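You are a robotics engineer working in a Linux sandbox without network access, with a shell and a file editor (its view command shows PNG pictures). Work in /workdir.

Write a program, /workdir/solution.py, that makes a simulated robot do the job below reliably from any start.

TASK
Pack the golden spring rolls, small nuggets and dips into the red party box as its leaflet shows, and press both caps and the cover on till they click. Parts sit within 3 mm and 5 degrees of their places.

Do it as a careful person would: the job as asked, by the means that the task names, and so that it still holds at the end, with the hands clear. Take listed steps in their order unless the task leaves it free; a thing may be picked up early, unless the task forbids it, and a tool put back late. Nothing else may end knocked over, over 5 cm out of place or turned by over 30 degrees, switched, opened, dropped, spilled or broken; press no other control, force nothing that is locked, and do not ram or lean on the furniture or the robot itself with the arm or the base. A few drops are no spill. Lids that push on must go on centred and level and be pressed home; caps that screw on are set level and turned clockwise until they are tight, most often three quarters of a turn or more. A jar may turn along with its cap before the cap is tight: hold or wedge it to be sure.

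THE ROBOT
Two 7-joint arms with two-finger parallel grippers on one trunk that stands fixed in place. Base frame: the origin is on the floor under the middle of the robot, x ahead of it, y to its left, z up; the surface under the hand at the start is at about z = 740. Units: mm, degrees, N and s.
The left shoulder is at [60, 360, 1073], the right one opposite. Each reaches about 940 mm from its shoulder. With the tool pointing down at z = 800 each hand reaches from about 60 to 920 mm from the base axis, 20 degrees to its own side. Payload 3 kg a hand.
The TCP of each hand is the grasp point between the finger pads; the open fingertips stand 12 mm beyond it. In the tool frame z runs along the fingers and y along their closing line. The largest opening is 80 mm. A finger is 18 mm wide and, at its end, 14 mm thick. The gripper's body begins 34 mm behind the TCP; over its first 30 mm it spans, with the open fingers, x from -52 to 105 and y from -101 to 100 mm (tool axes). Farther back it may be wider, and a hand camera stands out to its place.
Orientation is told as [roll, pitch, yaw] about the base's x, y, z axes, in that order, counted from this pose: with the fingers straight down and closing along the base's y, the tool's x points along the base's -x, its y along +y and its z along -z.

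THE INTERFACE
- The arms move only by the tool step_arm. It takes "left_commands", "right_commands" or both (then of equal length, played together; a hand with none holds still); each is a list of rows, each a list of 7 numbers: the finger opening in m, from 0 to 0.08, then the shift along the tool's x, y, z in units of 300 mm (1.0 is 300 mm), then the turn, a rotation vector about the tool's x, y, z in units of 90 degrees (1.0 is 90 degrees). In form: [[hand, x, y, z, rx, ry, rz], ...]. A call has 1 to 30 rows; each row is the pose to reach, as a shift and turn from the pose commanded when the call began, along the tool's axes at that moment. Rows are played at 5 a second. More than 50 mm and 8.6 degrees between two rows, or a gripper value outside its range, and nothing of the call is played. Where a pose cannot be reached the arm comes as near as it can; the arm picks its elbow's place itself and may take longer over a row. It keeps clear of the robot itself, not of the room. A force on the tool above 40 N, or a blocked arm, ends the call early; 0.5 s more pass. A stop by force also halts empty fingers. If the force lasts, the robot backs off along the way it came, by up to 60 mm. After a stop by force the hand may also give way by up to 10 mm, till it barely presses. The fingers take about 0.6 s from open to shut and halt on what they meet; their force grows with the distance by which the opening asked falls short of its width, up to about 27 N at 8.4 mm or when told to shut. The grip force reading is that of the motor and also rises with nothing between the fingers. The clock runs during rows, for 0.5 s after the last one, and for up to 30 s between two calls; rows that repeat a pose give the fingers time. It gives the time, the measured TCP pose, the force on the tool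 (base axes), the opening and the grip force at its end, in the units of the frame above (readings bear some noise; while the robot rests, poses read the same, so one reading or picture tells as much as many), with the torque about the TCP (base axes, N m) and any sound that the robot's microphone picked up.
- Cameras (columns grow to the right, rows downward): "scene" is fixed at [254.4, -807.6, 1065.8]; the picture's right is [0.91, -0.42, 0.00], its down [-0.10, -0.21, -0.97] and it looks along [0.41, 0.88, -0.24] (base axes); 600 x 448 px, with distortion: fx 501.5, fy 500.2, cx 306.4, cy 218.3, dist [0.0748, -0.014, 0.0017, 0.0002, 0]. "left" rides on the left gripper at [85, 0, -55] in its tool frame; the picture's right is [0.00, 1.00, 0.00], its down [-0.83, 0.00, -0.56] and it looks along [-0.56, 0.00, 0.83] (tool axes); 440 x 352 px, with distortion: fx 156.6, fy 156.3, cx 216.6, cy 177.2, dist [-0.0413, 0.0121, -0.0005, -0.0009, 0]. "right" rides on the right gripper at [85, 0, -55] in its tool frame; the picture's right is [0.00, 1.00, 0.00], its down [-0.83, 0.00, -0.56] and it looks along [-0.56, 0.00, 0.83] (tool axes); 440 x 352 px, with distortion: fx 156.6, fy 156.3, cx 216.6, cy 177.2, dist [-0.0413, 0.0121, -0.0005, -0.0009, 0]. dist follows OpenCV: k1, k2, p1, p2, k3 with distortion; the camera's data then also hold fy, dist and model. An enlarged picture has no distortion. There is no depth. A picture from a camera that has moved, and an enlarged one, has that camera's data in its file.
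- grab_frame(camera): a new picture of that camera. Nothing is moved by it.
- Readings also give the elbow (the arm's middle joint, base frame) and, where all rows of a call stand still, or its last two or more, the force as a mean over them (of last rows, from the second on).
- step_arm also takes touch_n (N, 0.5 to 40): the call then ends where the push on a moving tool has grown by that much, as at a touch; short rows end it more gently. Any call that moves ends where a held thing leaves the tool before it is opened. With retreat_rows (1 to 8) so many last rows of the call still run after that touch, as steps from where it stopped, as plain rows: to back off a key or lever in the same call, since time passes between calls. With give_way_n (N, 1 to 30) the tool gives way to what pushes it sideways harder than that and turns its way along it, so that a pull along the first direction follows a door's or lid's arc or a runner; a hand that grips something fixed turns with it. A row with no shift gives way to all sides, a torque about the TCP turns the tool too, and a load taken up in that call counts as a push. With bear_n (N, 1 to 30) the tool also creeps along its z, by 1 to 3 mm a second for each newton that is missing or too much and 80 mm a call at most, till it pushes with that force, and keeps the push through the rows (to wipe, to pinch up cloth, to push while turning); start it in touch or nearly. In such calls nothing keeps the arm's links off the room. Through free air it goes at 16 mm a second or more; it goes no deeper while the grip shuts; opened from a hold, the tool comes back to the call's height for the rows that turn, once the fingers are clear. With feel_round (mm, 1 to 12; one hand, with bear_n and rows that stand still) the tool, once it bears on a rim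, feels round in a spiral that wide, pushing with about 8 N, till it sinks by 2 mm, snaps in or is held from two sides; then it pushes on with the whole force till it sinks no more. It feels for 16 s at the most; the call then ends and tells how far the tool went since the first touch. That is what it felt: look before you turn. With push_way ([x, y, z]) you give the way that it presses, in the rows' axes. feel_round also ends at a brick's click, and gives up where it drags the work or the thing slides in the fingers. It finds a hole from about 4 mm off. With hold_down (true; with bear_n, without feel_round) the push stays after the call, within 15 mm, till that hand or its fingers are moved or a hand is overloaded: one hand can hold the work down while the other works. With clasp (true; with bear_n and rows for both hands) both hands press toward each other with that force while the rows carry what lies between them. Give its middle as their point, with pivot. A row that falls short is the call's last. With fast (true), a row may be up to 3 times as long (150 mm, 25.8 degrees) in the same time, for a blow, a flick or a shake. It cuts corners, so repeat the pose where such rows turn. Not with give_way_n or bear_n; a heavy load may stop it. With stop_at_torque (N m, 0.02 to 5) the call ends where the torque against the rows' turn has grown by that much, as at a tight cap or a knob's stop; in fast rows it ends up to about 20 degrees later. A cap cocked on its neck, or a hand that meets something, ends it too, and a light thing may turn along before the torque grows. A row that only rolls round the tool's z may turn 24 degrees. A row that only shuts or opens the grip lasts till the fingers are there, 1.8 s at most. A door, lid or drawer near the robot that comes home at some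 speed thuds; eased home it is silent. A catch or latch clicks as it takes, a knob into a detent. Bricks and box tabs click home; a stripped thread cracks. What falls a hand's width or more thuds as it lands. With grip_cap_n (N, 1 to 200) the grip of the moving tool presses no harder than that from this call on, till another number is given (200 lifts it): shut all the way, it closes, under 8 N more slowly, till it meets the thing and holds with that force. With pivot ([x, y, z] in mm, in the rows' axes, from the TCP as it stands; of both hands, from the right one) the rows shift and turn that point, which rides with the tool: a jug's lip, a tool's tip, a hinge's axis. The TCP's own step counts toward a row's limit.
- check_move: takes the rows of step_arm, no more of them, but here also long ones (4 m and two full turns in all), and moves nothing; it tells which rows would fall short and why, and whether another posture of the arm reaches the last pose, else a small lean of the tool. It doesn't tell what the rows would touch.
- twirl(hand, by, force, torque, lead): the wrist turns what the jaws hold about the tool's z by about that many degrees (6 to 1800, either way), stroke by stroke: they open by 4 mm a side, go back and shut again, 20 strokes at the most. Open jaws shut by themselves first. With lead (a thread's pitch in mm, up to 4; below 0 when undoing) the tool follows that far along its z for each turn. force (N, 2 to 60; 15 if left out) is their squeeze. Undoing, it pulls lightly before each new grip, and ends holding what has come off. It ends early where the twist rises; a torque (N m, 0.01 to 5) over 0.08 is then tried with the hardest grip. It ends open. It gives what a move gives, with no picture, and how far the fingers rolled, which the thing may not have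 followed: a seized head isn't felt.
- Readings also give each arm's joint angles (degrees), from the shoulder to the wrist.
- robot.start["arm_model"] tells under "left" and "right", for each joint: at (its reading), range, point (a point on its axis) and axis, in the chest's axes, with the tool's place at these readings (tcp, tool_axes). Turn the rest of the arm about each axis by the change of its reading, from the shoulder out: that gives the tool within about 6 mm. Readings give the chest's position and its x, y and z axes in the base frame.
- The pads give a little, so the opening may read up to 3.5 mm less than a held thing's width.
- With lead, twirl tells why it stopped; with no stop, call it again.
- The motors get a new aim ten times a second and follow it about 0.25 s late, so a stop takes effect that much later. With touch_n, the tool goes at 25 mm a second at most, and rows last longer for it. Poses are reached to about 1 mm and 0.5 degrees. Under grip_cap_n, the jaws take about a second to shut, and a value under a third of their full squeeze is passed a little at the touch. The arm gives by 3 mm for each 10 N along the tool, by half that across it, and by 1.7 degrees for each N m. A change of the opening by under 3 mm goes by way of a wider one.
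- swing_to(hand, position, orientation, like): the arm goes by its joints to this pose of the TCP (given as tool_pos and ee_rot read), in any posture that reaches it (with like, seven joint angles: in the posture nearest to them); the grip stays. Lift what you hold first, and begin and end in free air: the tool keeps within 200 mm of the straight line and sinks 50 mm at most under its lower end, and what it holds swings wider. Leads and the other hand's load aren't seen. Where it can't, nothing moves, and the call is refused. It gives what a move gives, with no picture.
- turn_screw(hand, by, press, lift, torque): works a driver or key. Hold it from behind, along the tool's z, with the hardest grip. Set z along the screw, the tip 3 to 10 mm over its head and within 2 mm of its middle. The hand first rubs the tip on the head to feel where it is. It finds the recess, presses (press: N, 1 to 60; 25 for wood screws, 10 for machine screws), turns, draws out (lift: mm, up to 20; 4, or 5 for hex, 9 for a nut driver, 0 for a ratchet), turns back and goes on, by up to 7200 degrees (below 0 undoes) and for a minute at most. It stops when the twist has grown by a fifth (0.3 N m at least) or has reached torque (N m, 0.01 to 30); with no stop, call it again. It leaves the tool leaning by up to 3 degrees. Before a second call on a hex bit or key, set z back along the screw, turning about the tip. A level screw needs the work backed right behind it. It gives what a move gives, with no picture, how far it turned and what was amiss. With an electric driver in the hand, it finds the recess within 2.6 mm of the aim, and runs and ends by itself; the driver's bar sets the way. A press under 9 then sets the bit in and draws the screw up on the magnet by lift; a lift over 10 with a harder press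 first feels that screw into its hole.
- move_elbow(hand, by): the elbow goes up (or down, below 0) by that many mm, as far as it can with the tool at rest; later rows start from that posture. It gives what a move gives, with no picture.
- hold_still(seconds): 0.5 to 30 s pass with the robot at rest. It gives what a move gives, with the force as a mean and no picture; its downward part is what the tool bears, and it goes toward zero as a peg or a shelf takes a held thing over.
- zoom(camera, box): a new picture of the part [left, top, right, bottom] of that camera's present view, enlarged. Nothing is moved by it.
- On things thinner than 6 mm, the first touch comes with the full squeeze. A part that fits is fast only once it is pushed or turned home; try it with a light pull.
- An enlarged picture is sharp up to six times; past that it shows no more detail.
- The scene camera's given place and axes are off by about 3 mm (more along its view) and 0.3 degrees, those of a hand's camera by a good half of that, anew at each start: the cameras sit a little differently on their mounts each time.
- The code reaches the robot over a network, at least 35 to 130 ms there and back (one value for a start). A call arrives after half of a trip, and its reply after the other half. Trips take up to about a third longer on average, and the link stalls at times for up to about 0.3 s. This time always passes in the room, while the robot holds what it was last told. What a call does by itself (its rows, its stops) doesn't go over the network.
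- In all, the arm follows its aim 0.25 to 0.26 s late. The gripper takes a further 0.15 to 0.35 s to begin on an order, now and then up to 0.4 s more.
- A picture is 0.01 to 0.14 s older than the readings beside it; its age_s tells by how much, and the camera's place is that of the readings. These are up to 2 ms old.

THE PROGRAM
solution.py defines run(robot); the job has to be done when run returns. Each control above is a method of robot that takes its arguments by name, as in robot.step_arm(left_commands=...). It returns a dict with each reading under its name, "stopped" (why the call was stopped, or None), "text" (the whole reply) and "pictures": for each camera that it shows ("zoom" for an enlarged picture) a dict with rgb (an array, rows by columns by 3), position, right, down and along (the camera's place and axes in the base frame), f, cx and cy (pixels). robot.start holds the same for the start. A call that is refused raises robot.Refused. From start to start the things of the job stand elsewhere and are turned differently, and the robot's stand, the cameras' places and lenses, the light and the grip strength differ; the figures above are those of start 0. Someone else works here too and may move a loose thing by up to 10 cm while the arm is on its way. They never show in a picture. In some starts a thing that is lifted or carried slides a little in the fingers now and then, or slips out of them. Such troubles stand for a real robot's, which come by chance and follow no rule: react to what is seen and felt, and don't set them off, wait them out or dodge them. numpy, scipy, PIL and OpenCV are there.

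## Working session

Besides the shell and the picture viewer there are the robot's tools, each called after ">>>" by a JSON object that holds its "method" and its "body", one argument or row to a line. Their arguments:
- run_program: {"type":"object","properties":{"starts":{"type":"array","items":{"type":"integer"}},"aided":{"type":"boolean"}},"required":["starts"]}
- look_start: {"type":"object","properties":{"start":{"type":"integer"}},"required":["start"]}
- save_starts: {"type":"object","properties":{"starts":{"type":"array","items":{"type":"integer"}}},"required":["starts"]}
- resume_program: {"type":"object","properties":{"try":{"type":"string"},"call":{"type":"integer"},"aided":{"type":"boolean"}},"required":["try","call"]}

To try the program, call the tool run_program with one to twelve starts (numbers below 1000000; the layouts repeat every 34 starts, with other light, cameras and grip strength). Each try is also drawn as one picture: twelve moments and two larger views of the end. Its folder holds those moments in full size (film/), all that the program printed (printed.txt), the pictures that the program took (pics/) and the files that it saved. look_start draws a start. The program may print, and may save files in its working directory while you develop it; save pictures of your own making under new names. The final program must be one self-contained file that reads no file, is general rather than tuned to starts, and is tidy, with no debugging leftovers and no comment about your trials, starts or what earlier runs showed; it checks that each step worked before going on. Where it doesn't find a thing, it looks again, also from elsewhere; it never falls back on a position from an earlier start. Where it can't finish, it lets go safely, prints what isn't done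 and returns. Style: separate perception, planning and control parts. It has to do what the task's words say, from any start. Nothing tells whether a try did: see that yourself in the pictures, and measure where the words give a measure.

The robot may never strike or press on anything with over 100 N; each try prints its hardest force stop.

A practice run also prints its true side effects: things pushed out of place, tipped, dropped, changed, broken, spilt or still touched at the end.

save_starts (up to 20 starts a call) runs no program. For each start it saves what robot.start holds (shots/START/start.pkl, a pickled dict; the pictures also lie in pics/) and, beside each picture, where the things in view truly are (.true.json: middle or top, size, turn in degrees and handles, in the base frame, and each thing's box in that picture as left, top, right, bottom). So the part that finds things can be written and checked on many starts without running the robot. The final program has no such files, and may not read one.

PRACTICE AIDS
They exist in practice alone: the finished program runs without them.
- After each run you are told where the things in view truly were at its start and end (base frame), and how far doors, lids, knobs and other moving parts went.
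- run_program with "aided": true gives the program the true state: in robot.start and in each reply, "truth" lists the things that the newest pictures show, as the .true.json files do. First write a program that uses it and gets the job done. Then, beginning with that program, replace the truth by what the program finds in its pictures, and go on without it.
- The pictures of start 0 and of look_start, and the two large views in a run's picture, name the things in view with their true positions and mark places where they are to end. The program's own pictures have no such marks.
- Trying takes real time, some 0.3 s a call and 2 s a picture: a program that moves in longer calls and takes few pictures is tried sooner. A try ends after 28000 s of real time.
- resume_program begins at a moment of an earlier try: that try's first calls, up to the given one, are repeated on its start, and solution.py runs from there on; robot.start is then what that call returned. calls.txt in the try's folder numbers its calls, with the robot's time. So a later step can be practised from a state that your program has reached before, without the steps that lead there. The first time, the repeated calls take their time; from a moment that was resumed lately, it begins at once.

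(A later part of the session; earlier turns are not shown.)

```bash
cd /workdir && ls -la . src && cat mk.sh && cat src/a_head.py && cat src/b_view.py
```

```text
.:
total 124
drwxr-xr-x  9 agent agent  4096 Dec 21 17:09 .
drwxr-xr-x 22 root  root   4096 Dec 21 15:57 ..
drwxr-xr-x  2 agent agent  4096 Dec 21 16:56 __pycache__
-rw-r--r--  1 agent agent  2998 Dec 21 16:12 ba.py
-rw-r--r--  1 agent agent  3322 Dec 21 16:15 base.py
-rw-r--r--  1 agent agent  1287 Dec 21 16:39 ik.py
-rw-r--r--  1 agent agent   426 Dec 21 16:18 leaf.py
-rw-r--r--  1 agent agent  2626 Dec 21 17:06 lib.py
-rwxr-xr-x  1 agent agent   147 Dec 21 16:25 mk.sh
-rw-r--r--  1 agent agent   600 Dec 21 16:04 mont.py
-rw-r--r--  1 agent agent  2869 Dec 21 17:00 mounts.pkl
drwxr-xr-x  2 agent agent  4096 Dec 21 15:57 pics
drwxr-xr-x 20 agent agent  4096 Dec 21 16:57 runs
drwxr-xr-x 22 agent agent  4096 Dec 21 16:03 shots
-rw-r--r--  1 agent agent 19883 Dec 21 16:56 solution.py
drwxr-xr-x  2 agent agent  4096 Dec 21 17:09 src
drwxr-xr-x  3 agent agent  4096 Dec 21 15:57 start0
-rw-r--r--  1 agent agent   494 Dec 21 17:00 t2.py
-rw-r--r--  1 agent agent  1855 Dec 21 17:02 t3.py
-rw-r--r--  1 agent agent   616 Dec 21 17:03 t4.py
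-rw-r--r--  1 agent agent   746 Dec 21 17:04 t5.py
-rw-r--r--  1 agent agent   999 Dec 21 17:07 t6.py
-rw-r--r--  1 agent agent   597 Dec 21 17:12 t7.py
-rw-r--r--  1 agent agent  1009 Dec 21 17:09 t8.py
-rw-r--r--  1 agent agent  2537 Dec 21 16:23 t_cal.py
-rw-r--r--  1 agent agent  2143 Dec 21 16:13 tools.py
drwxr-xr-x  2 agent agent  4096 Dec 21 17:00 viz

src:
total 68
drwxr-xr-x 2 agent agent  4096 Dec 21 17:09 .
drwxr-xr-x 9 agent agent  4096 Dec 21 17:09 ..
-rw-r--r-- 1 agent agent  2214 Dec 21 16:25 a_head.py
-rw-r--r-- 1 agent agent 13035 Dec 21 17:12 b_view.py
-rw-r--r-- 1 agent agent  8860 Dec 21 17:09 c_parts.py
-rw-r--r-- 1 agent agent  2205 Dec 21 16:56 col1.py
-rw-r--r-- 1 agent agent  1663 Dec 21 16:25 dev.py
-rw-r--r-- 1 agent agent  1406 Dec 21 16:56 e_plan.py
-rw-r--r-- 1 agent agent  5215 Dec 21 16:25 exp1.py
-rw-r--r-- 1 agent agent  3237 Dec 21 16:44 exp2.py
-rw-r--r-- 1 agent agent  3775 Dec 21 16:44 f_hand.py
#!/bin/bash
cd /workdir; cat src/[a-h]_*.py > solution.py; for f in "$@"; do cat src/$f.py >> solution.py; done; python3 -m py_compile solution.py
"""Packs the party box as its leaflet shows: dividers, rack, rolls, nuggets, dips, caps, cover.

Lengths are in mm, angles in degrees, forces in N. Poses are 4 x 4 matrices in the base frame.
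"""
from collections import namedtuple

import cv2
import numpy as np
from scipy.ndimage import map_coordinates
from scipy.spatial.transform import Rotation

# =====================================================================================
# Geometry
# =====================================================================================

TABLE = 740.0
TIP = 12.0  # the fingertips stand this far beyond the TCP


def pose(x=0.0, y=0.0, z=0.0, yaw=0.0):
    c, s = np.cos(np.radians(yaw)), np.sin(np.radians(yaw))
    return np.array([[c, -s, 0, x], [s, c, 0, y], [0, 0, 1, z], [0, 0, 0, 1.0]])


def twist(step):
    """Pose from a shift and a rotation vector."""
    out = np.eye(4)
    out[:3, :3] = cv2.Rodrigues(np.radians(np.asarray(step[3:6], float)))[0]
    out[:3, 3] = step[:3]
    return out


def untwist(T):
    return np.r_[T[:3, 3], Rotation.from_matrix(T[:3, :3]).as_rotvec(degrees=True)]


inv = np.linalg.inv
DOWN = np.diag([-1.0, 1.0, -1.0, 1.0])  # the tool's axes when the fingers point down


def tool_at(x, y, z, yaw=0.0, pitch=0.0, roll=0.0):
    """Tool pose with the fingers down; at yaw 0 the camera is on the robot's side."""
    return pose(x, y, z, yaw) @ twist([0, 0, 0, 0, pitch, 0]) @ twist([0, 0, 0, roll, 0, 0]) @ DOWN


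def apply(T, points):
    return np.asarray(points, float) @ T[:3, :3].T + T[:3, 3]


def wrap(angle, period=360.0):
    return (angle + period / 2) % period - period / 2


def yaw_of(T):
    """Heading of a part, taken from its y axis; it holds for a tool pointing down, too."""
    return float(np.degrees(np.arctan2(-T[0, 1], T[1, 1])))


def tilt_of(T):
    return float(np.degrees(np.arccos(np.clip(abs(T[2, 2]), 0, 1))))


def shifted(T, dx=0.0, dy=0.0, dz=0.0):
    return pose(dx, dy, dz) @ T


def at_height(T, z):
    return shifted(T, dz=z - T[2, 3])


def apart(a, b):
    """Level distance between two poses."""
    return float(np.hypot(*(a[:2, 3] - b[:2, 3])))


def unit(v):
    return v / (np.linalg.norm(v, axis=-1, keepdims=True) + 1e-12)



# =====================================================================================
# Perception: pictures, search and edge fitting
# =====================================================================================

MOUNT = np.array([[0, -0.8272, -0.5619, 85], [1, 0, 0, 0], [0, -0.5619, 0.8272, -55], [0, 0, 0, 1.0]])
BLACK_LEVEL = 14.0  # with this added, ratios of sRGB values do not depend on the exposure


def ramp(value, zero, one):
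    return np.clip((value - zero) / (one - zero), 0, 1)


# Channels of the balanced colours r, g, b, in which the table's wood reads 1 : 0.77 : 0.55.
BRIGHTNESS = {
    "red": lambda r, g, b: r,
    "green": lambda r, g, b: g,
    "blue": lambda r, g, b: b,
    "warm": lambda r, g, b: 1.5 * (r - 1.2 * b),
    "leafy": lambda r, g, b: 2 * (g - r),
    "ruddy": lambda r, g, b: r - 2 * g + b,
}
# Channels of u = log(r / g), v = log(g / b) and the log brightness, all counted from the wood's.
HUES = {
    "gilt": lambda u, v, light: 2 * (v - 2 * u) + light,
    "pale": lambda u, v, light: -2 * (u + v),
    "is black": lambda u, v, light: ramp(v, -0.06, -0.16) * ramp(light, 0.0, -0.3),
    "is red": lambda u, v, light: ramp(u - 0.5 * v, 0.1, 0.3),
    "is gold": lambda u, v, light: ramp(v - 2 * u + 0.3 * np.maximum(light, 0), 0.08, 0.22) * ramp(u, -0.25, -0.15),
    "is steel": lambda u, v, light: ramp(u + v, -0.06, -0.25),
    "is food": lambda u, v, light: ramp(u + v, 0.1, 0.24) * ramp(u - v, 0.15, 0.0) * ramp(v - 4 * u, 0.5, 0.3),
    "is mustard": lambda u, v, light: ramp(v, 0.3, 0.55) * ramp(u, 0.25, 0.12),
    "is chili": lambda u, v, light: ramp(u, 0.25, 0.5),
    "is green": lambda u, v, light: ramp(u, -0.33, -0.48),
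}


def white_balance(rgb):
    """Gains that take a camera's colour cast out, from a picture in which wood prevails."""
    r, g, b = cv2.split(np.asarray(rgb, np.float32)[:len(rgb) * 2 // 3] + BLACK_LEVEL)
    wood = (r > 1.1 * g) & (g > 1.2 * b)
    return np.array([1.3 * np.median((g / r)[wood]), 1, np.median((g / b)[wood]) / 1.4], np.float32)


class View:
    """A picture of a hand camera with the tool pose at which it was taken."""

    def __init__(self, picture, tool, mount, gap, balance):
        self.rgb = (np.asarray(picture["rgb"], np.float32) + BLACK_LEVEL) * balance
        self.f = np.array([picture["f"], picture.get("fy", picture["f"])])
        self.centre = np.array([picture["cx"], picture["cy"]])
        self.dist = picture.get("dist")
        self.tool, self.gap = tool, gap
        self.set_mount(mount)
        self.channels = {}

    def set_mount(self, mount):
        self.camera = self.tool @ mount
        self.eye = self.camera[:3, 3]

    def project(self, points, camera=None):
        camera = self.camera if camera is None else camera
        local = (np.asarray(points, float) - camera[:3, 3]) @ camera[:3, :3]
        depth = np.maximum(local[..., 2], 1e-3)
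        x, y = np.clip(local[..., 0] / depth, -3, 3), np.clip(local[..., 1] / depth, -3, 3)
        if self.dist is not None:
            k1, k2, p1, p2, k3 = self.dist
            r2 = x * x + y * y
            gain = 1 + r2 * (k1 + r2 * (k2 + r2 * k3))
            x, y = (x * gain + 2 * p1 * x * y + p2 * (r2 + 2 * x * x),
                    y * gain + p1 * (r2 + 2 * y * y) + 2 * p2 * x * y)
        return np.stack([x, y], -1) * self.f + self.centre

    def scale(self, points):
        """Pixels per mm at these points."""
        return self.f[0] / np.maximum((points - self.eye) @ self.camera[:3, 2], 20)

    def channel(self, name):
        if name not in self.channels:
            r, g, b = cv2.split(cv2.GaussianBlur(self.rgb, (0, 0), 0.6))
            if name in BRIGHTNESS:
                self.channels[name] = BRIGHTNESS[name](r, g, b)
            else:
                u, v = np.log(r / g / 1.3), np.log(g / b / 1.4)
                wood = (abs(u) < 0.06) & (abs(v) < 0.1)
                level = np.median(g[wood]) if wood.mean() > 0.05 else 170.0
                self.channels[name] = (100 * HUES[name](u, v, np.log(g / level))).astype(np.float32)
        return self.channels[name]

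    def sample(self, name, uv):
        return map_coordinates(self.channel(name), [uv[..., 1], uv[..., 0]], order=1, mode="nearest")

    def sees(self, points):
        """Which points lie in the picture and are not hidden by the hand's own body or fingers."""
        uv = self.project(points)
        height, width = self.rgb.shape[:2]
        inside = (uv > 2).all(-1) & (uv[..., 0] < width - 3) & (uv[..., 1] < height - 3)
        to_tool = inv(self.tool)
        eye = apply(to_tool, self.eye)
        ray = apply(to_tool, points) - eye
        inside &= ray[..., 2] > -0.27 * ray[..., 0]
        for face in (12.0, 0.0, -12.0):
            share = (face - eye[0]) / np.minimum(ray[..., 0], -1e-6)
            side = abs(eye[1] + share * ray[..., 1]) - self.gap / 2
            z = eye[2] + share * ray[..., 2]
            thick = np.interp(z, [-22, -5, 0], [28, 18, 16.5])
            hollow = np.interp(z, [-22, -7, -6], [8, 5, -1.5])
            inside &= ~((share < 1) & (z < TIP + 1.5) & (side > hollow) & (side < thick))
        return inside


def search(view, part, height, middle, span, count=1):
    """Likely poses of a part standing at a height within a window, by its colour and shape; the best first."""
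    grain, radius = part.grain, part.size[0] / 2 + 14
    steps = [np.arange(m - s - radius, m + s + radius, grain) for m, s in zip(middle, span)]
    ground = np.stack([*np.meshgrid(*steps), np.full((len(steps[1]), len(steps[0])), height + part.face)], -1)
    colour = (view.sample(part.colour, view.project(ground)) / 100 * view.sees(ground)).astype(np.float32)
    side = np.arange(-int(radius / grain), int(radius / grain) + 1) * grain
    x, y = np.meshgrid(side, side)
    best, turn = np.zeros(colour.shape), np.zeros(colour.shape)
    for yaw in np.arange(-90, 90, np.degrees(1.5 * grain / radius)) if part.period else [0.0]:
        c, s = np.cos(np.radians(yaw)), np.sin(np.radians(yaw))
        on, off = (test(abs(c * x + s * y), abs(c * y - s * x)) for test in (part.on, part.off))
        score = cv2.filter2D(colour, -1, (on / on.sum() - off / off.sum()).astype(np.float32))
        turn[score > best] = yaw
        best = np.maximum(best, score)
    best[(abs(ground[..., :2] - middle) > span).any(-1)] = 0
    found = []
    while len(found) < count and best.max() > part.likeness:
        k = np.unravel_index(best.argmax(), best.shape)
        found.append(pose(*ground[k][:2], height, turn[k]))
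        local = abs(apply(inv(found[-1]), ground))
        best[(local[..., 0] < part.size[0] * 0.7) & (local[..., 1] < max(part.size[1] * 0.8, 14))] = 0
    return found


# Points on a part's edge, the edge's direction there, and the side on which a channel is higher.
# With `signed` false it may be higher on either side.
Edge = namedtuple("Edge", "points along high channel signed", defaults=[True])
Fit = namedtuple("Fit", "pose support spread")


def edge_in(view, edge, T):
    """The points of an edge that show: in the part, in pixels, and with their normals in the picture."""
    world = apply(T, edge.points)
    keep = view.sees(world)
    world = world[keep]
    uv = view.project(world)
    along = unit(view.project(world + 0.3 * edge.along[keep] @ T[:3, :3].T) - uv)
    normal = np.stack([along[:, 1], -along[:, 0]], 1)
    across = ((view.project(world + 0.3 * edge.high[keep] @ T[:3, :3].T) - uv) * normal).sum(1)
    return edge.points[keep], uv, normal * np.where(across < 0, -1, 1)[:, None]


def find_edge(view, edge, T, reach):
    """Searches across a projected edge; gives the points that show, their pixels, normals and strength."""
    points, uv, normal = edge_in(view, edge, T)
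    scale = view.scale(apply(T, points))
    span = np.maximum(reach * scale, 1.5)
    steps = np.arange(-span.max(initial=2) - 2, span.max(initial=2) + 2.01, 0.5)
    profile = view.sample(edge.channel, uv[:, None] + steps[None, :, None] * normal[:, None])
    slope, steps = profile[:, 2:] - profile[:, :-2], steps[1:-1]
    slope = slope if edge.signed else abs(slope)
    nearness = np.where(abs(steps) <= span[:, None], 1 - 0.4 * (steps / span[:, None]) ** 2, 0)
    best = (slope * nearness).argmax(1)
    strength = slope[np.arange(len(best)), best]
    weight = np.clip(slope - 0.6 * strength[:, None], 0, None) * (abs(steps - steps[best][:, None]) < 2.1)
    offset = (weight * steps).sum(1) / (weight.sum(1) + 1e-9)
    return points, uv + offset[:, None] * normal, normal / scale[:, None], strength


def find_edges(view, edges, T, reach):
    """Clear edge points of a part in one view, and the number of points that were looked for."""
    found = [find_edge(view, edge, T, reach) for edge in edges]
    clear = [f[3] > max(3.0, 0.25 * np.percentile(f[3], 75)) if len(f[3]) else np.zeros(0, bool) for f in found]
    points, pixels, normals = (np.concatenate([f[k][c] for f, c in zip(found, clear)]) for k in range(3))
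    return points, pixels, normals, sum(len(c) for c in clear)


def scan(view, edges, start, span, step=1.5):
    """Tries a grid of poses about a start, within a span for each freedom; gives the one that suits the edges best."""
    lever = max(np.linalg.norm(edge.points[:, :2], axis=1).max() for edge in edges)
    steps = [step] * 3 + [np.degrees(step / lever)] * 3
    axes = [np.linspace(-s, s, 2 * int(np.ceil(s / d)) + 1) for s, d in zip(span, steps)]
    shifts, turns = (np.stack(np.meshgrid(*a), -1).reshape(-1, 3) for a in (axes[:3], axes[3:]))
    score = np.zeros((len(turns), len(shifts)))
    blur = max(0.4 * step * view.scale(start[:3, 3]), 0.5)
    slopes = {name: np.stack(np.gradient(cv2.GaussianBlur(view.channel(name), (0, 0), blur))[::-1], -1) * blur
              for name in {edge.channel for edge in edges}}
    limit = np.array(view.rgb.shape[1::-1]) - 1
    for edge in edges:
        points, _, normal = edge_in(view, edge, start)
        for k, turn in enumerate(turns):
            moved = apply(twist([0, 0, 0, *turn]), points) + shifts[:, None]
            uv = np.clip(np.rint(view.project(apply(start, moved))), 0, limit).astype(int)
            slope = slopes[edge.channel][uv[..., 1], uv[..., 0]]
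            match = (slope * normal).sum(-1) / (np.linalg.norm(slope, axis=-1) + 10)
            score[k] += (match if edge.signed else abs(match)).sum(1)
    k, j = np.unravel_index(score.argmax(), score.shape)
    return np.r_[shifts[j], turns[k]]


def solve(residuals, x, sigma, scale):
    """Robust Gauss-Newton with a prior of the given widths about zero; gives x and its uncertainty."""
    x, free = x.copy(), np.flatnonzero(sigma)
    prior = (0.6 / sigma[free]) ** 2
    for _ in range(5):
        r = residuals(x)
        J = np.stack([(residuals(x + 0.02 * np.eye(len(x))[k]) - r) / 0.02 for k in free], 1)
        weighted = J / (1 + (r / scale) ** 2)[:, None]
        H = weighted.T @ J + np.diag(prior)
        x[free] -= np.linalg.solve(H, weighted.T @ r + prior * x[free])
    spread = np.zeros(len(x))
    spread[free] = 0.6 * np.sqrt(np.diag(inv(H)))
    return x, spread


def fit_edges(views, edges_of, start, sigma, span=None, tolerance=0.8):
    """Moves a model, within the freedoms that sigma leaves, onto the edges in the pictures."""
    x, sigma = np.zeros(6), np.array(sigma, float)
    if span is not None:
        x = scan(views[0], edges_of(apply(inv(start), views[0].eye)), start, span)
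    for reach in (2.5, 2.0, 1.5):
        T = start @ twist(x)
        found = [find_edges(view, edges_of(apply(inv(T), view.eye)), T, reach * tolerance / 0.8) for view in views]

        def residuals(x):
            T = start @ twist(x)
            return np.concatenate([((view.project(apply(T, points)) - pixels) * normals).sum(1)
                                   for view, (points, pixels, normals, _) in zip(views, found)])

        x, spread = solve(residuals, x, sigma, 0.4 * reach * tolerance)
    support = (abs(residuals(x)) < tolerance).sum() / max(sum(f[3] for f in found), 20)
    return Fit(start @ twist(x), support, spread)


def calibrate(views, box):
    """Finds how a camera sits on its hand, from views of the box taken at different headings."""
    x = np.zeros(12)
    sigma = np.array([20, 20, 0.1, 0, 0, 10, 2, 2, 4, 0.25, 0.25, 0.25])
    for reach in (9, 5, 2.5, 1.5):
        for view in views:
            view.set_mount(MOUNT @ twist(x[6:]))
        found = [find_edges(view, box_edges(None), box @ twist(x), reach) for view in views]

        def residuals(x):
            T, mount = box @ twist(x), MOUNT @ twist(x[6:])
            return np.concatenate([((view.project(apply(T, points), view.tool @ mount) - pixels) * normals).sum(1)
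                                   for view, (points, pixels, normals, _) in zip(views, found)])

        x, spread = solve(residuals, x, sigma, max(0.25 * reach, 0.4))
    support = (abs(residuals(x)) < 0.8).sum() / max(sum(f[3] for f in found), 20)
    return MOUNT @ twist(x[6:]), Fit(box @ twist(x), support, spread[:6])
```

```bash
cd /workdir && cat src/c_parts.py && cat src/e_plan.py && cat src/f_hand.py && cat src/dev.py
```

```text
# =====================================================================================
# Perception: the parts
# =====================================================================================
# A part's frame lies in the middle of its underside; the fingers close along its y axis.


def line_edge(start, end, high, channel, pitch=3.0, signed=True):
    start, end = np.array(start, float), np.array(end, float)
    count = max(2, round(np.linalg.norm(end - start) / pitch))
    each = np.ones((count, 1))
    return Edge(np.linspace(start, end, count), each * unit(end - start), each * high, channel, signed)


def arc_edge(radius, z, channel, towards=(1, 0), half=180.0):
    """An arc about the z axis, `half` degrees to both sides of a direction, with the channel higher inside."""
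    angle = np.arctan2(towards[1], towards[0]) + np.radians(np.arange(-half + 2.5, half, 5))
    out = np.stack([np.cos(angle), np.sin(angle), 0 * angle], 1)
    return Edge(radius * out + (0, 0, z), np.cross((0, 0, 1), out), -out, channel)


def silhouette(outline, profile, eye):
    """Where a body ends as seen from the eye, from its widest outline and its (inset, height) profile."""
    inset, height = np.array(profile, float).T
    options = outline.points[:, None] + inset[:, None] * outline.high[:, None] + height[:, None] * (0, 0, 1)
    rays = options - eye
    widest = ((rays * outline.high[:, None]).sum(-1) / np.minimum(rays[..., 2], -1)).argmax(1)
    return outline._replace(points=options[np.arange(len(options)), widest])


def rounded(depth, height, power=2.0):
    """Profile of a side that is rounded over its whole height."""
    level = np.sin(np.radians(np.linspace(-90, 90, 19)))
    return np.stack([depth * (1 - (1 - abs(level) ** power) ** (1 / power)), height * (1 + level) / 2], 1)


def sides(half_x, half_y, z, channel, corner, pitch=3.0, inward=True):
    """The two long and the two short sides of a rectangle, without its corners."""
    x, y, sign = half_x - corner, half_y - corner, -1 if inward else 1
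    return ([line_edge((-x, s * half_y, z), (x, s * half_y, z), (0, sign * s, 0), channel, pitch) for s in (-1, 1)]
            + [line_edge((s * half_x, -y, z), (s * half_x, y, z), (sign * s, 0, 0), channel, pitch) for s in (-1, 1)])


def box_edges(eye):
    """The rim's inner edge, from the black inside to the red rim."""
    return sides(150, 85, 52, "red", 10, inward=False)


def divider_edges(eye, channel="gilt"):
    faces = [line_edge((-79, s * 1.75, 44), (79, s * 1.75, 44), (0, -s, 0), "green" if s * eye[1] > 6 else channel)
             for s in (-1, 1)]
    corners = [(0, 3), (0, 41), (0.4, 42.5), (1.5, 43.6), (3, 44)]
    ends = [line_edge((s * 84.5, -0.9, 0), (s * 84.5, 0.9, 0), (-s, 0, 0), channel, 0.3) for s in (-1, 1)]
    return faces + [silhouette(end, corners, eye) for end in ends]


def rack_edges(eye, channel="pale", signed=True):
    """The rods, and the tops of the toothed plates that they join."""
    edges = []
    for s in (-1, 1):
        for x in (-70, 0, 70):
            for first, last in ((-52, -31), (-21, 21), (31, 52)):
                rod = line_edge((x + 2 * s, first, ROD), (x + 2 * s, last, ROD), (-s, 0, 0), channel, 2.0, signed)
                edges.append(silhouette(rod, rounded(2, 4) - (0, 2), eye))
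            edges.append(line_edge((x - 1, s * 54.5, ROD), (x + 1, s * 54.5, ROD), (0, -s, 0), channel, 0.5, signed))
        for y, inward in ((27.5, -s), (24.5, s)):
            top = line_edge((-76, s * y, 0), (76, s * y, 0), (0, inward, 0), channel, 2.0, signed)
            top.points[:, 2] = np.interp(abs(wrap(top.points[:, 0], 38)), [2, 10], [18, 8])
            edges.append(top)
    return edges


ROD = 6.0


def roll_edges(length):
    def edges(eye):
        flanks, ends = (sides(length / 2, 14.3, 0, "warm", 7, pitch)[k] for pitch, k in ((2.5, slice(2)), (1.0, slice(2, 4))))
        return ([silhouette(e, rounded(12, 23, 2.4), eye) for e in flanks]
                + [silhouette(e, rounded(6, 23, 2.4), eye) for e in ends])
    return edges


# The six cuts of nugget: distance from the middle to the outline, every 15 degrees.
NUGGET_CUTS = (
    (24.7, 25.2, 25.1, 23.6, 23.2, 20.3, 18.3, 19.3, 21.4, 22.4, 23.2, 23.6, 23.8, 22.5, 19.8, 19.1, 19.9, 19.6, 18.9, 17.7, 19.2, 21.5, 22.1, 24.1),
    (25.1, 24.7, 25.5, 24.4, 21.7, 19.9, 17.9, 18.3, 17.7, 21.1, 24.5, 24.4, 24.7, 24.4, 24.3, 23.7, 20.5, 18.8, 18.8, 19.3, 19.4, 19.5, 22.1, 25.7),
    (25.8, 25.4, 25.6, 25.8, 23.8, 20.4, 18.0, 16.4, 18.7, 21.4, 21.8, 21.9, 24.1, 23.6, 21.8, 19.5, 18.7, 19.7, 19.9, 20.7, 22.7, 23.9, 23.0, 22.0),
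    (25.8, 24.8, 25.3, 24.3, 20.4, 18.5, 18.2, 19.3, 21.8, 22.9, 24.9, 24.2, 23.5, 21.8, 20.7, 19.6, 19.0, 18.6, 18.5, 17.7, 20.3, 22.7, 23.3, 24.3),
    (23.8, 24.7, 25.7, 25.1, 24.5, 19.7, 18.9, 20.5, 22.9, 25.2, 24.2, 22.6, 22.5, 23.9, 19.5, 17.9, 16.6, 18.1, 20.0, 20.8, 20.6, 21.3, 25.4, 25.6),
    (26.4, 26.9, 24.6, 20.2, 17.3, 18.0, 18.8, 21.3, 21.6, 21.5, 21.9, 24.6, 23.6, 23.8, 23.6, 22.9, 21.2, 20.0, 18.3, 17.5, 18.1, 20.8, 21.4, 22.0),
)


def nugget_edges(radii):
    angle = np.arange(0, 360, 3.0)
    radius = np.interp(angle, np.arange(0, 360, 15), radii, period=360)
    points = radius[:, None] * np.stack([np.cos(np.radians(angle)), np.sin(np.radians(angle)), 0 * angle], 1)
    along = unit(np.roll(points, -3, 0) - np.roll(points, 3, 0))
    outline = Edge(points, along, np.cross((0, 0, 1), along), "warm")
    return lambda eye: [silhouette(outline, rounded(12, 21, 2.4), eye)]


def cup_edges(eye):
    """The outer edge of the white rim."""
    return [arc_edge(25.2, 32, "blue")]


def cap_edges(eye):
    """The top's edge: against the background, and against the cap's own skirt where that shows."""
    skirt = np.degrees(np.arccos(min(28.2 / max(np.hypot(*eye[:2]), 1), 1)))
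    return [arc_edge(28.2, 10, "leafy", -eye, 180 - skirt), arc_edge(28.2, 10, "green", eye, 0.8 * skirt)]


def cover_edges(eye):
    """Both edges of the top of the red frame."""
    return sides(157, 92, 12, "ruddy", 14) + sides(148, 83, 12, "ruddy", 10, inward=False)


def frame(half_x, half_y, outer, inner):
    """Stamp test for the band that lies between two distances from a rectangle's outline."""
    return lambda x, y: (np.maximum(x - half_x, y - half_y) <= outer) & (np.maximum(x - half_x, y - half_y) > inner)


def oval(half_x, half_y, outer, inner):
    def inside(x, y, margin):
        return np.hypot(x / (half_x + margin), y / (half_y + margin)) <= 1
    return lambda x, y: inside(x, y, outer) & ~(inside(x, y, inner) & (inner > 0))


def rack_wires(x, y, half):
    return ((abs(y - 26) <= half) & (x < 78)) | ((np.minimum(x, abs(x - 70)) <= half) & (y < 54))


# size: length, width, height. shapes: the edge models that a part of this kind may have.
# For the search: the colour, the height at which it shows, stamps of where it must and must not show,
# the map's grain, the turn after which the part looks alike (0 if round) and the least score of a find.
Part = namedtuple("Part", "name size shapes colour face on off grain period likeness")

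BOX = Part("box", (340, 176, 52), [box_edges], "is black", 52, frame(150, 85, 0, -9), frame(150, 85, 9, 0), 3.0, 180, 0.4)
DIVIDER = Part("divider", (169, 3.5, 44), [divider_edges], "is gold", 44,
               frame(84, 1.7, 0, -9), frame(84, 1.7, 8, 2.5), 1.5, 180, 0.2)
RACK = Part("rack", (170, 109, 18), [rack_edges], "is steel", 9, lambda x, y: rack_wires(x, y, 2),
            lambda x, y: rack_wires(x, y, 12) & ~rack_wires(x, y, 6), 1.5, 180, 0.2)
ROLL = Part("roll", (100, 29, 23), [roll_edges(n) for n in (98, 101, 104)], "is food", 13,
            frame(49, 13, 0, -20), frame(49, 13, 9, 3), 2.0, 180, 0.5)
NUGGET = Part("nugget", (50, 39, 21), [nugget_edges(np.roll(cut, half)) for cut in NUGGET_CUTS for half in (0, 12)],
              "is food", 12, oval(24, 19, 0, 0), oval(24, 19, 9, 3), 1.5, 180, 0.55)
MUSTARD = Part("mustard dip", (50, 50, 32), [cup_edges], "is mustard", 27, oval(21, 21, 0, 0), oval(21, 21, 11, 3), 1.5, 0, 0.4)
CHILI = MUSTARD._replace(name="chili dip", colour="is chili")
CAP = Part("cap", (56, 56, 10), [cap_edges], "is green", 8, oval(27, 27, 0, 0), oval(27, 27, 10, 4), 1.5, 0, 0.55)
COVER = Part("cover", (350, 184, 12), [cover_edges], "is red", 11, frame(157, 92, 0, -9),
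             lambda x, y: frame(157, 92, 12, 4)(x, y) | frame(157, 92, -13, -21)(x, y), 3.0, 180, 0.3)


def measure(views, part, guess, sigma=(10, 10, 0, 0, 0, 10), span=(5, 5, 0, 0, 0, 5), shapes=None):
    """Fits a part near a guessed pose; gives the fit and the shape that suits best."""
    keep = np.array([1, 1, 1, 1, 1, part.period > 0])
    fits = [(fit_edges(views, shape, guess, keep * sigma, None if span is None else keep * span), shape)
            for shape in shapes or part.shapes]
    return max(fits, key=lambda pair: pair[0].support)


# =====================================================================================
# Planning
# =====================================================================================

SHOULDER = {"left": np.array([60, 360, 1073.0]), "right": np.array([60, -360, 1073.0])}


def bearing(side, point):
    """Heading from a shoulder to a point."""
    return float(np.degrees(np.arctan2(point[1] - SHOULDER[side][1], point[0] - SHOULDER[side][0])))


def winding(side, tool):
    """How far the last joint is turned at a tool pose; it can go from -119 to 209."""
    return wrap(yaw_of(tool) - bearing(side, tool[:3, 3]) - 45) + 45


def slack(side, tool):
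    """How far the arm is from full stretch at a tool pose; below 0 where it cannot take the pose."""
    if not -112 < winding(side, tool) < 202:
        return -999.0
    axis = tool[:3, 2]
    flange = tool[:3, 3] - 207 * axis - SHOULDER[side]
    along = flange @ axis
    return 712 - float(np.hypot(along, np.linalg.norm(flange - along * axis) - 88))


def sight(point, heading, distance, slant, pitch=0.0):
    """Tool pose that puts the camera at a distance from a point, `slant` degrees behind its vertical."""
    eye = apply(pose(*point, heading), distance * np.array([-np.sin(np.radians(slant)), 0, np.cos(np.radians(slant))]))
    tool = tool_at(0, 0, 0, heading, pitch)
    return shifted(tool, *(eye - apply(tool, MOUNT[:3, 3])))

# =====================================================================================
# Control
# =====================================================================================


class Hand:
    """One arm with its gripper and camera."""

    def __init__(self, robot, side):
        self.robot, self.side = robot, side
        self.mount = MOUNT
        self.read(robot.start)
        self.aim = self.pose  # the commanded pose, from which a call's rows count
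        self.opening = min(self.gap, 80.0)
        self.lens = robot.grab_frame(camera=side)["pictures"][side]

    def read(self, reply):
        self.reply = reply
        self.pose = np.eye(4)
        self.pose[:3, :3] = Rotation.from_euler("xyz", reply[self.side + "_ee_rot"], degrees=True).as_matrix()
        self.pose = shifted(self.pose @ DOWN, *reply[self.side + "_tool_pos"])
        self.gap = reply[self.side + "_finger_gap"]
        self.force = np.array(reply[self.side + "_force"])

    def row(self, goal):
        step = untwist(inv(self.aim) @ goal)
        return [self.opening / 1000, *(step[:3] / 300).tolist(), *(step[3:] / 90).tolist()]

    def play(self, path, **options):
        """Plays up to 30 poses; tells whether the arm went through to the last one."""
        self.read(self.robot.step_arm(**{self.side + "_commands": [self.row(p) for p in path]}, **options))
        through = not self.reply["stopped"] and "out of reach" not in self.reply["text"]
        self.aim = path[-1] if through and "bear_n" not in options else self.pose
        return through

    def move(self, *goals, step=40.0, opening=None, rest=1, **options):
        """Goes through the goals in straight lines, at most `step` mm a row."""
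        if opening is not None:
            self.opening = float(np.clip(opening, 0, 80))
        path, here = [], self.aim
        for goal in goals:
            change = untwist(inv(here) @ goal)
            count = int(max(np.linalg.norm(change[:3]) / step, np.linalg.norm(change[3:]) / 8.0)) + 1
            path += [here @ twist(change * k / count) for k in range(1, count + 1)]
            here = goal
        path += [here] * rest
        while path:
            size = 30
            while np.linalg.norm(untwist(inv(self.aim) @ path[:size][-1])[3:]) > 170:
                size -= 1
            if not self.play(path[:size], **options):
                return False
            path = path[size:]
        return True

    def settle(self, goal, within=0.45):
        """Takes out what is left of the arm's error at a goal in free air."""
        for _ in range(4):
            error = untwist(inv(self.pose) @ goal)
            if np.linalg.norm(error[:2]) < within and abs(error[2]) < 2 * within and np.linalg.norm(error[3:]) < 0.4:
                break
            self.aim = goal @ twist(-0.8 * error)
            self.move(goal)
        self.aim = self.pose if np.linalg.norm(untwist(inv(self.pose) @ self.aim)[:3]) > 2 else self.aim

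    def fingers(self, opening, **options):
        self.move(opening=opening, rest=4, **options)
        return self.gap

    def look(self, at=None, zoom=1.0):
        """A picture, enlarged about a point if one is given."""
        if at is None:
            picture = self.robot.grab_frame(camera=self.side)["pictures"][self.side]
        else:
            whole = View(self.lens, self.pose, self.mount, self.gap)
            size = np.array(whole.rgb.shape[1::-1])
            middle = np.clip(whole.project(at), size / zoom / 2, size - size / zoom / 2)
            box = np.round(np.r_[middle - size / zoom / 2, middle + size / zoom / 2]).astype(int).tolist()
            picture = self.robot.zoom(camera=self.side, box=box)["pictures"]["zoom"]
        return View(picture, self.pose, self.mount, self.gap)


# ---- development harness
import pickle as _pk, time as _time
np.set_printoptions(precision=1, suppress=True, linewidth=200)
DEV = dict(n=0, tag='', truth=[], t=0, call=0)
_logf = open('log.txt', 'w')
def log(*a):
    print('[%d %.0f]' % (DEV['call'], DEV['t']), *a, file=_logf); _logf.flush()
class Spy:
    def __init__(s, r): s._r = r; s.start = r.start; s.Refused = r.Refused; DEV['truth'] = r.start.get('truth', [])
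    def __getattr__(s, n):
        f = getattr(s._r, n)
        def g(**k):
            r = f(**k); DEV['call'] += 1
            DEV['t'] = r.get('t', DEV['t'])
            if r.get('pictures'): DEV['truth'] = r.get('truth', []); DEV['pic'] = list(r['pictures'].values())[0]
            if n != 'check_move':
                odd = [l for l in r['text'].split('\n') if not l.startswith(('left_', 'right_', 'chest', 't: ', 'left joints', 'right joints', 'stops so far', 'taken', 'truth')) and ' times; it has' not in l]
                if odd: log('   !', n, [o[:170] for o in odd])
            return r
        return g
_look = Hand.look
def _look2(self, *a, **k):
    v = _look(self, *a, **k); DEV['n'] += 1; v.name = 'v%03d' % DEV['n']
    pic = {k: x for k, x in DEV['pic'].items() if k != 'rgb'}
    _pk.dump(dict(pic=pic, tool=v.tool, mount=self.mount, gap=v.gap, side=self.side, tag=DEV['tag'], truth=DEV['truth'], call=DEV['call']), open(v.name + '.pkl', 'wb'))
    cv2.imwrite(v.name + '.png', DEV['pic']['rgb'][:, :, ::-1])
    return v
Hand.look = _look2
def tpose(t): return pose(*t['centre'], t['yaw'])
def truths(name): return [t for t in DEV['truth'] if name in t['name']]
def p4(T): return np.r_[T[:3, 3], yaw_of(T)].round(1)
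```

```bash
cd /workdir && cat lib.py && echo ------- && cat t2.py && echo ------- && cat t6.py && echo ------- && cat t8.py && echo ------ && cat src/col1.py
```

```text
import pickle, glob, sys, os, json
for f in sorted(glob.glob('/workdir/src/[a-e]_*.py')): exec(compile(open(f).read(), f, 'exec'))
np.set_printoptions(precision=2, suppress=True, linewidth=200)
def lv(name, mount=None):
    d = pickle.load(open(name + '.pkl', 'rb')); pic = dict(d['pic']); pic['rgb'] = cv2.imread(name + '.png')[:, :, ::-1]
    v = View(pic, d['tool'], d['mount'] if mount is None else mount, d['gap'], d['balance'] if 'balance' in d else bal(os.path.dirname(name), d['side'])); v.d = d; v.name = name; v.raw = pic['rgb'].copy(); return v
_B = {}
def bal(run, side):
    if (run, side) not in _B:
        for f in sorted(glob.glob(run + '/v*.pkl')):
            if pickle.load(open(f, 'rb'))['side'] == side: _B[run, side] = white_balance(cv2.imread(f[:-4] + '.png')[:, :, ::-1]); break
    return _B[run, side]
def wr(f, im): cv2.imwrite(f, np.ascontiguousarray(np.clip(im, 0, 255).astype(np.uint8)[:, :, ::-1]))
def ortho(v, T, ur, vr, s):
    us = np.arange(ur[0], ur[1], 1 / s); vs = np.arange(vr[1], vr[0], -1 / s)
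    U, V = np.meshgrid(us, vs); P = apply(T, np.stack([U, V, 0 * U], -1))
    uv = v.project(P).astype(np.float32)
    return cv2.remap(v.raw, uv[..., 0], uv[..., 1], cv2.INTER_CUBIC)
def gridded(im, ur, vr, s, step=10):
    import tools; return tools.grid(np.clip(im, 0, 255).astype(np.uint8), ur, vr, s, step)
def tpose(t): return pose(*t['centre'], t['yaw'])
def p4(T): return np.r_[T[:3, 3], yaw_of(T)].round(1)
def tile(ims, cols):
    h = max(i.shape[0] for i in ims); w = max(i.shape[1] for i in ims); rows = (len(ims) + cols - 1) // cols
    M = np.zeros((rows * h, cols * w, 3), np.uint8)
    for k, i in enumerate(ims): M[(k // cols) * h:(k // cols) * h + i.shape[0], (k % cols) * w:(k % cols) * w + i.shape[1]] = np.clip(i, 0, 255)
    return M
def views(run, tag=None, side=None, mounts=None):
    out = []
    for f in sorted(glob.glob('/workdir/runs/%s/v*.pkl' % run)):
        d = pickle.load(open(f, 'rb'))
        if (tag is None or d['tag'] == tag or (tag.endswith('*') and d['tag'].startswith(tag[:-1]))) and side in (None, d['side']): out.append(lv(f[:-4], mounts[d['side']] if mounts else None))
    return out
R10 = ['010_start%d' % s for s in (35, 36, 38, 41, 45, 48, 49, 51)]
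def near_truth(v, name, p=None):
    c = [t for t in v.d['truth'] if name in t['name']]
    if p is None:
        ray = v.camera[:3, :3] @ np.r_[(np.array(v.rgb.shape[1::-1]) / 2 - v.centre) / v.f, 1]; p = v.eye + ray * (755 - v.eye[2]) / ray[2]
    return min(c, key=lambda t: np.hypot(*(np.array(t['centre']) - p)[:2])) if c else None
MM = pickle.load(open('/workdir/mounts.pkl', 'rb'))
-------
from lib import *
M={}
for r in R10:
    M[r]={}
    for side in ('left','right'):
        vs=views(r,'cal',side)
        t=[t for t in vs[0].d['truth'] if 'box' in t['name']][0]; b=at_height(tpose(t),740)
        m,f=calibrate(vs,b); M[r][side]=m
        per=[untwist(inv(f.pose)@fit_part([v],box_edges,f.pose,[10,10,0,0,0,5]).pose)[[0,1,5]] for v in vs]
        print(r,side,untwist(inv(MOUNT)@m),p4(f.pose),p4(b),round(f.support,2),np.abs(per).max(0))
pickle.dump(M,open('mounts.pkl','wb'))
-------
from lib import *
from scipy.ndimage import gaussian_filter1d, gaussian_filter
A=np.radians(np.arange(0,360,2.5)); Rr=np.arange(12,31,.1); prof={k:[] for k in range(6)}
for r in R10:
    for v in views(r,'nugget',None,MM[r]):
        ts=[t for t in v.d['truth'] if 'nugget' in t['name']]; t=near_truth(v,'nugget'); k=ts.index(t)
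        P=apply(tpose(t),np.stack([Rr*np.cos(A)[:,None],Rr*np.sin(A)[:,None],0*Rr+0*A[:,None]],-1))
        c=-gaussian_filter(v.sample('pale',v.project(P)),(.5,3),mode=('wrap','nearest'))
        g=-np.gradient(c,axis=1); g[:,:10]=0
        prof[k].append(Rr[g.argmax(1)])
ims=[]
for k,p in prof.items():
    p=np.array(p); m=np.median(p,0); 
    print(k,len(p),'mad',np.median(abs(p-m),1),'centroid',2*(m*np.cos(A)).mean().round(2),2*(m*np.sin(A)).mean().round(2), 'dy',[round(2*(np.clip(q-m,-2.5,2.5)*np.sin(A)).mean(),1) for q in p],'dr',np.median(p-m,1))
for k,p in prof.items(): print(tuple(gaussian_filter1d(np.median(p,0),2,mode='wrap')[::6].round(1).tolist()))
-------
from lib import *
import time
K={'nugget':(NUGGET,'nugget',744,0),'roll':(ROLL,'spring',744,0),'mustard':(MUSTARD,'mustard',740,0),'chili':(CHILI,'chili',740,0),'divider':(DIVIDER,'divider',746,90),'rack':(RACK,'rack',740,90)}
for tag in sys.argv[1:]:
    part,name,z,dy=K[tag]
    for r in R10:
        row=[]
        for v in views(r,tag,None,MM[r]):
            t=near_truth(v,name); T=at_height(tpose(t),z)@pose(yaw=dy)
            t0=time.time(); c=search(v,part,z,T[:2,3]+[3,-2],np.array([25,25]))
            if not c: row.append('none'); continue
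            t1=time.time(); f,sh=measure([v],part,c[0],span=(4,4,0,0,0,15 if tag=='nugget' else 3))
            e=untwist(inv(T)@f.pose) if part.period else f.pose[:3,3]-T[:3,3]; e0=inv(T)@c[0]
            row.append('%d(%.0f %.0f %.0f) %4.1f %4.1f %4.1f s%.2f'%(part.shapes.index(sh),e0[0,3],e0[1,3],wrap(yaw_of(e0),180),e[0],e[1],wrap(e[-1],180),f.support))
        print(tag,r[-2:],' | '.join(row),'%.1fs %.1fs'%(t1-t0,time.time()-t1) if row else '')
------
def run(robot):
    robot = Spy(robot)
    L, R = Hand(robot, 'left'), Hand(robot, 'right')
    T0 = list(DEV['truth'])
    get = lambda n: [tpose(t) for t in T0 if n in t['name']]
    box = at_height(get('party box')[0], 740)
    PARK = dict(left=tool_at(430, 450, 1000), right=tool_at(430, -450, 1000))
    def other(h): return R if h is L else L
    def use(h):
        o = other(h)
        if apart(o.pose, PARK[o.side]) > 20: o.move(at_height(o.aim, max(900, o.aim[2, 3])), PARK[o.side], opening=80)
    def shot(h, tag, g, *zooms, whole=True):
        DEV['tag'] = tag
        if slack(h.side, g) < 0: log('skip', tag); return
        h.move(g, rest=2, opening=80)
        if whole: h.look()
        for p, z in zooms: h.look(np.array(p), z)
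    def cal(h):
        for x, y, z, yaw, pitch, zz in ((0, 0, 260, 90, 15, 1), (0, 10, 130, 90, 15, 0), (20, 0, 190, 10, 15, 0), (20, 0, 190, 180, 15, 0), (0, -20, 150, 90, -15, 0)):
            g = box @ tool_at(x, y, z, yaw, pitch)
            shot(h, 'cal', g, *([(apply(box, [0, 0, 52]), 1.6)] if zz else []))
    use(L); cal(L)
    shot(L, 'survey', tool_at(600, 340, 1000), ((620, 340, 770), 2))
    shot(L, 'survey', tool_at(740, 130, 1000), ((770, 130, 750), 2), ((920, 100, 860), 3))
    shot(L, 'survey', tool_at(680, 480, 1000))
    d = min(get('divider'), key=lambda p: p[1, 3]); shot(L, 'divider', tool_at(*d[:2, 3], 880, yaw_of(d) + 90), (d[:3, 3] + [-15, 0, 22], 1.8), whole=False)
    d = get('rack')[0]; shot(L, 'rack', tool_at(*d[:2, 3], 880, yaw_of(d) + 90), (d[:3, 3], 2.2), whole=False)
    d = get('chili')[0]; shot(L, 'chili', sight(d[:3, 3], -20, 170, 25), (d[:3, 3], 3), whole=False)
    L.move(at_height(L.aim, 950)); use(R); cal(R)
    shot(R, 'survey', tool_at(580, -200, 1000), ((630, -200, 750), 2))
    shot(R, 'survey', tool_at(780, -170, 1000), ((850, -170, 750), 2))
    d = get('mustard')[0]; shot(R, 'mustard', sight(d[:3, 3], 20, 170, 35), (d[:3, 3], 3), whole=False)
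    for d in get('spring'): shot(R, 'roll', sight(d[:3, 3], yaw_of(d), 170, 0, 20), (d[:3, 3], 3), whole=False)
    for d in get('nugget'): shot(R, 'nugget', sight(d[:3, 3], 0, 150, 0, 0), (d[:3, 3], 4), whole=False)
    R.move(at_height(R.aim, 950))
```

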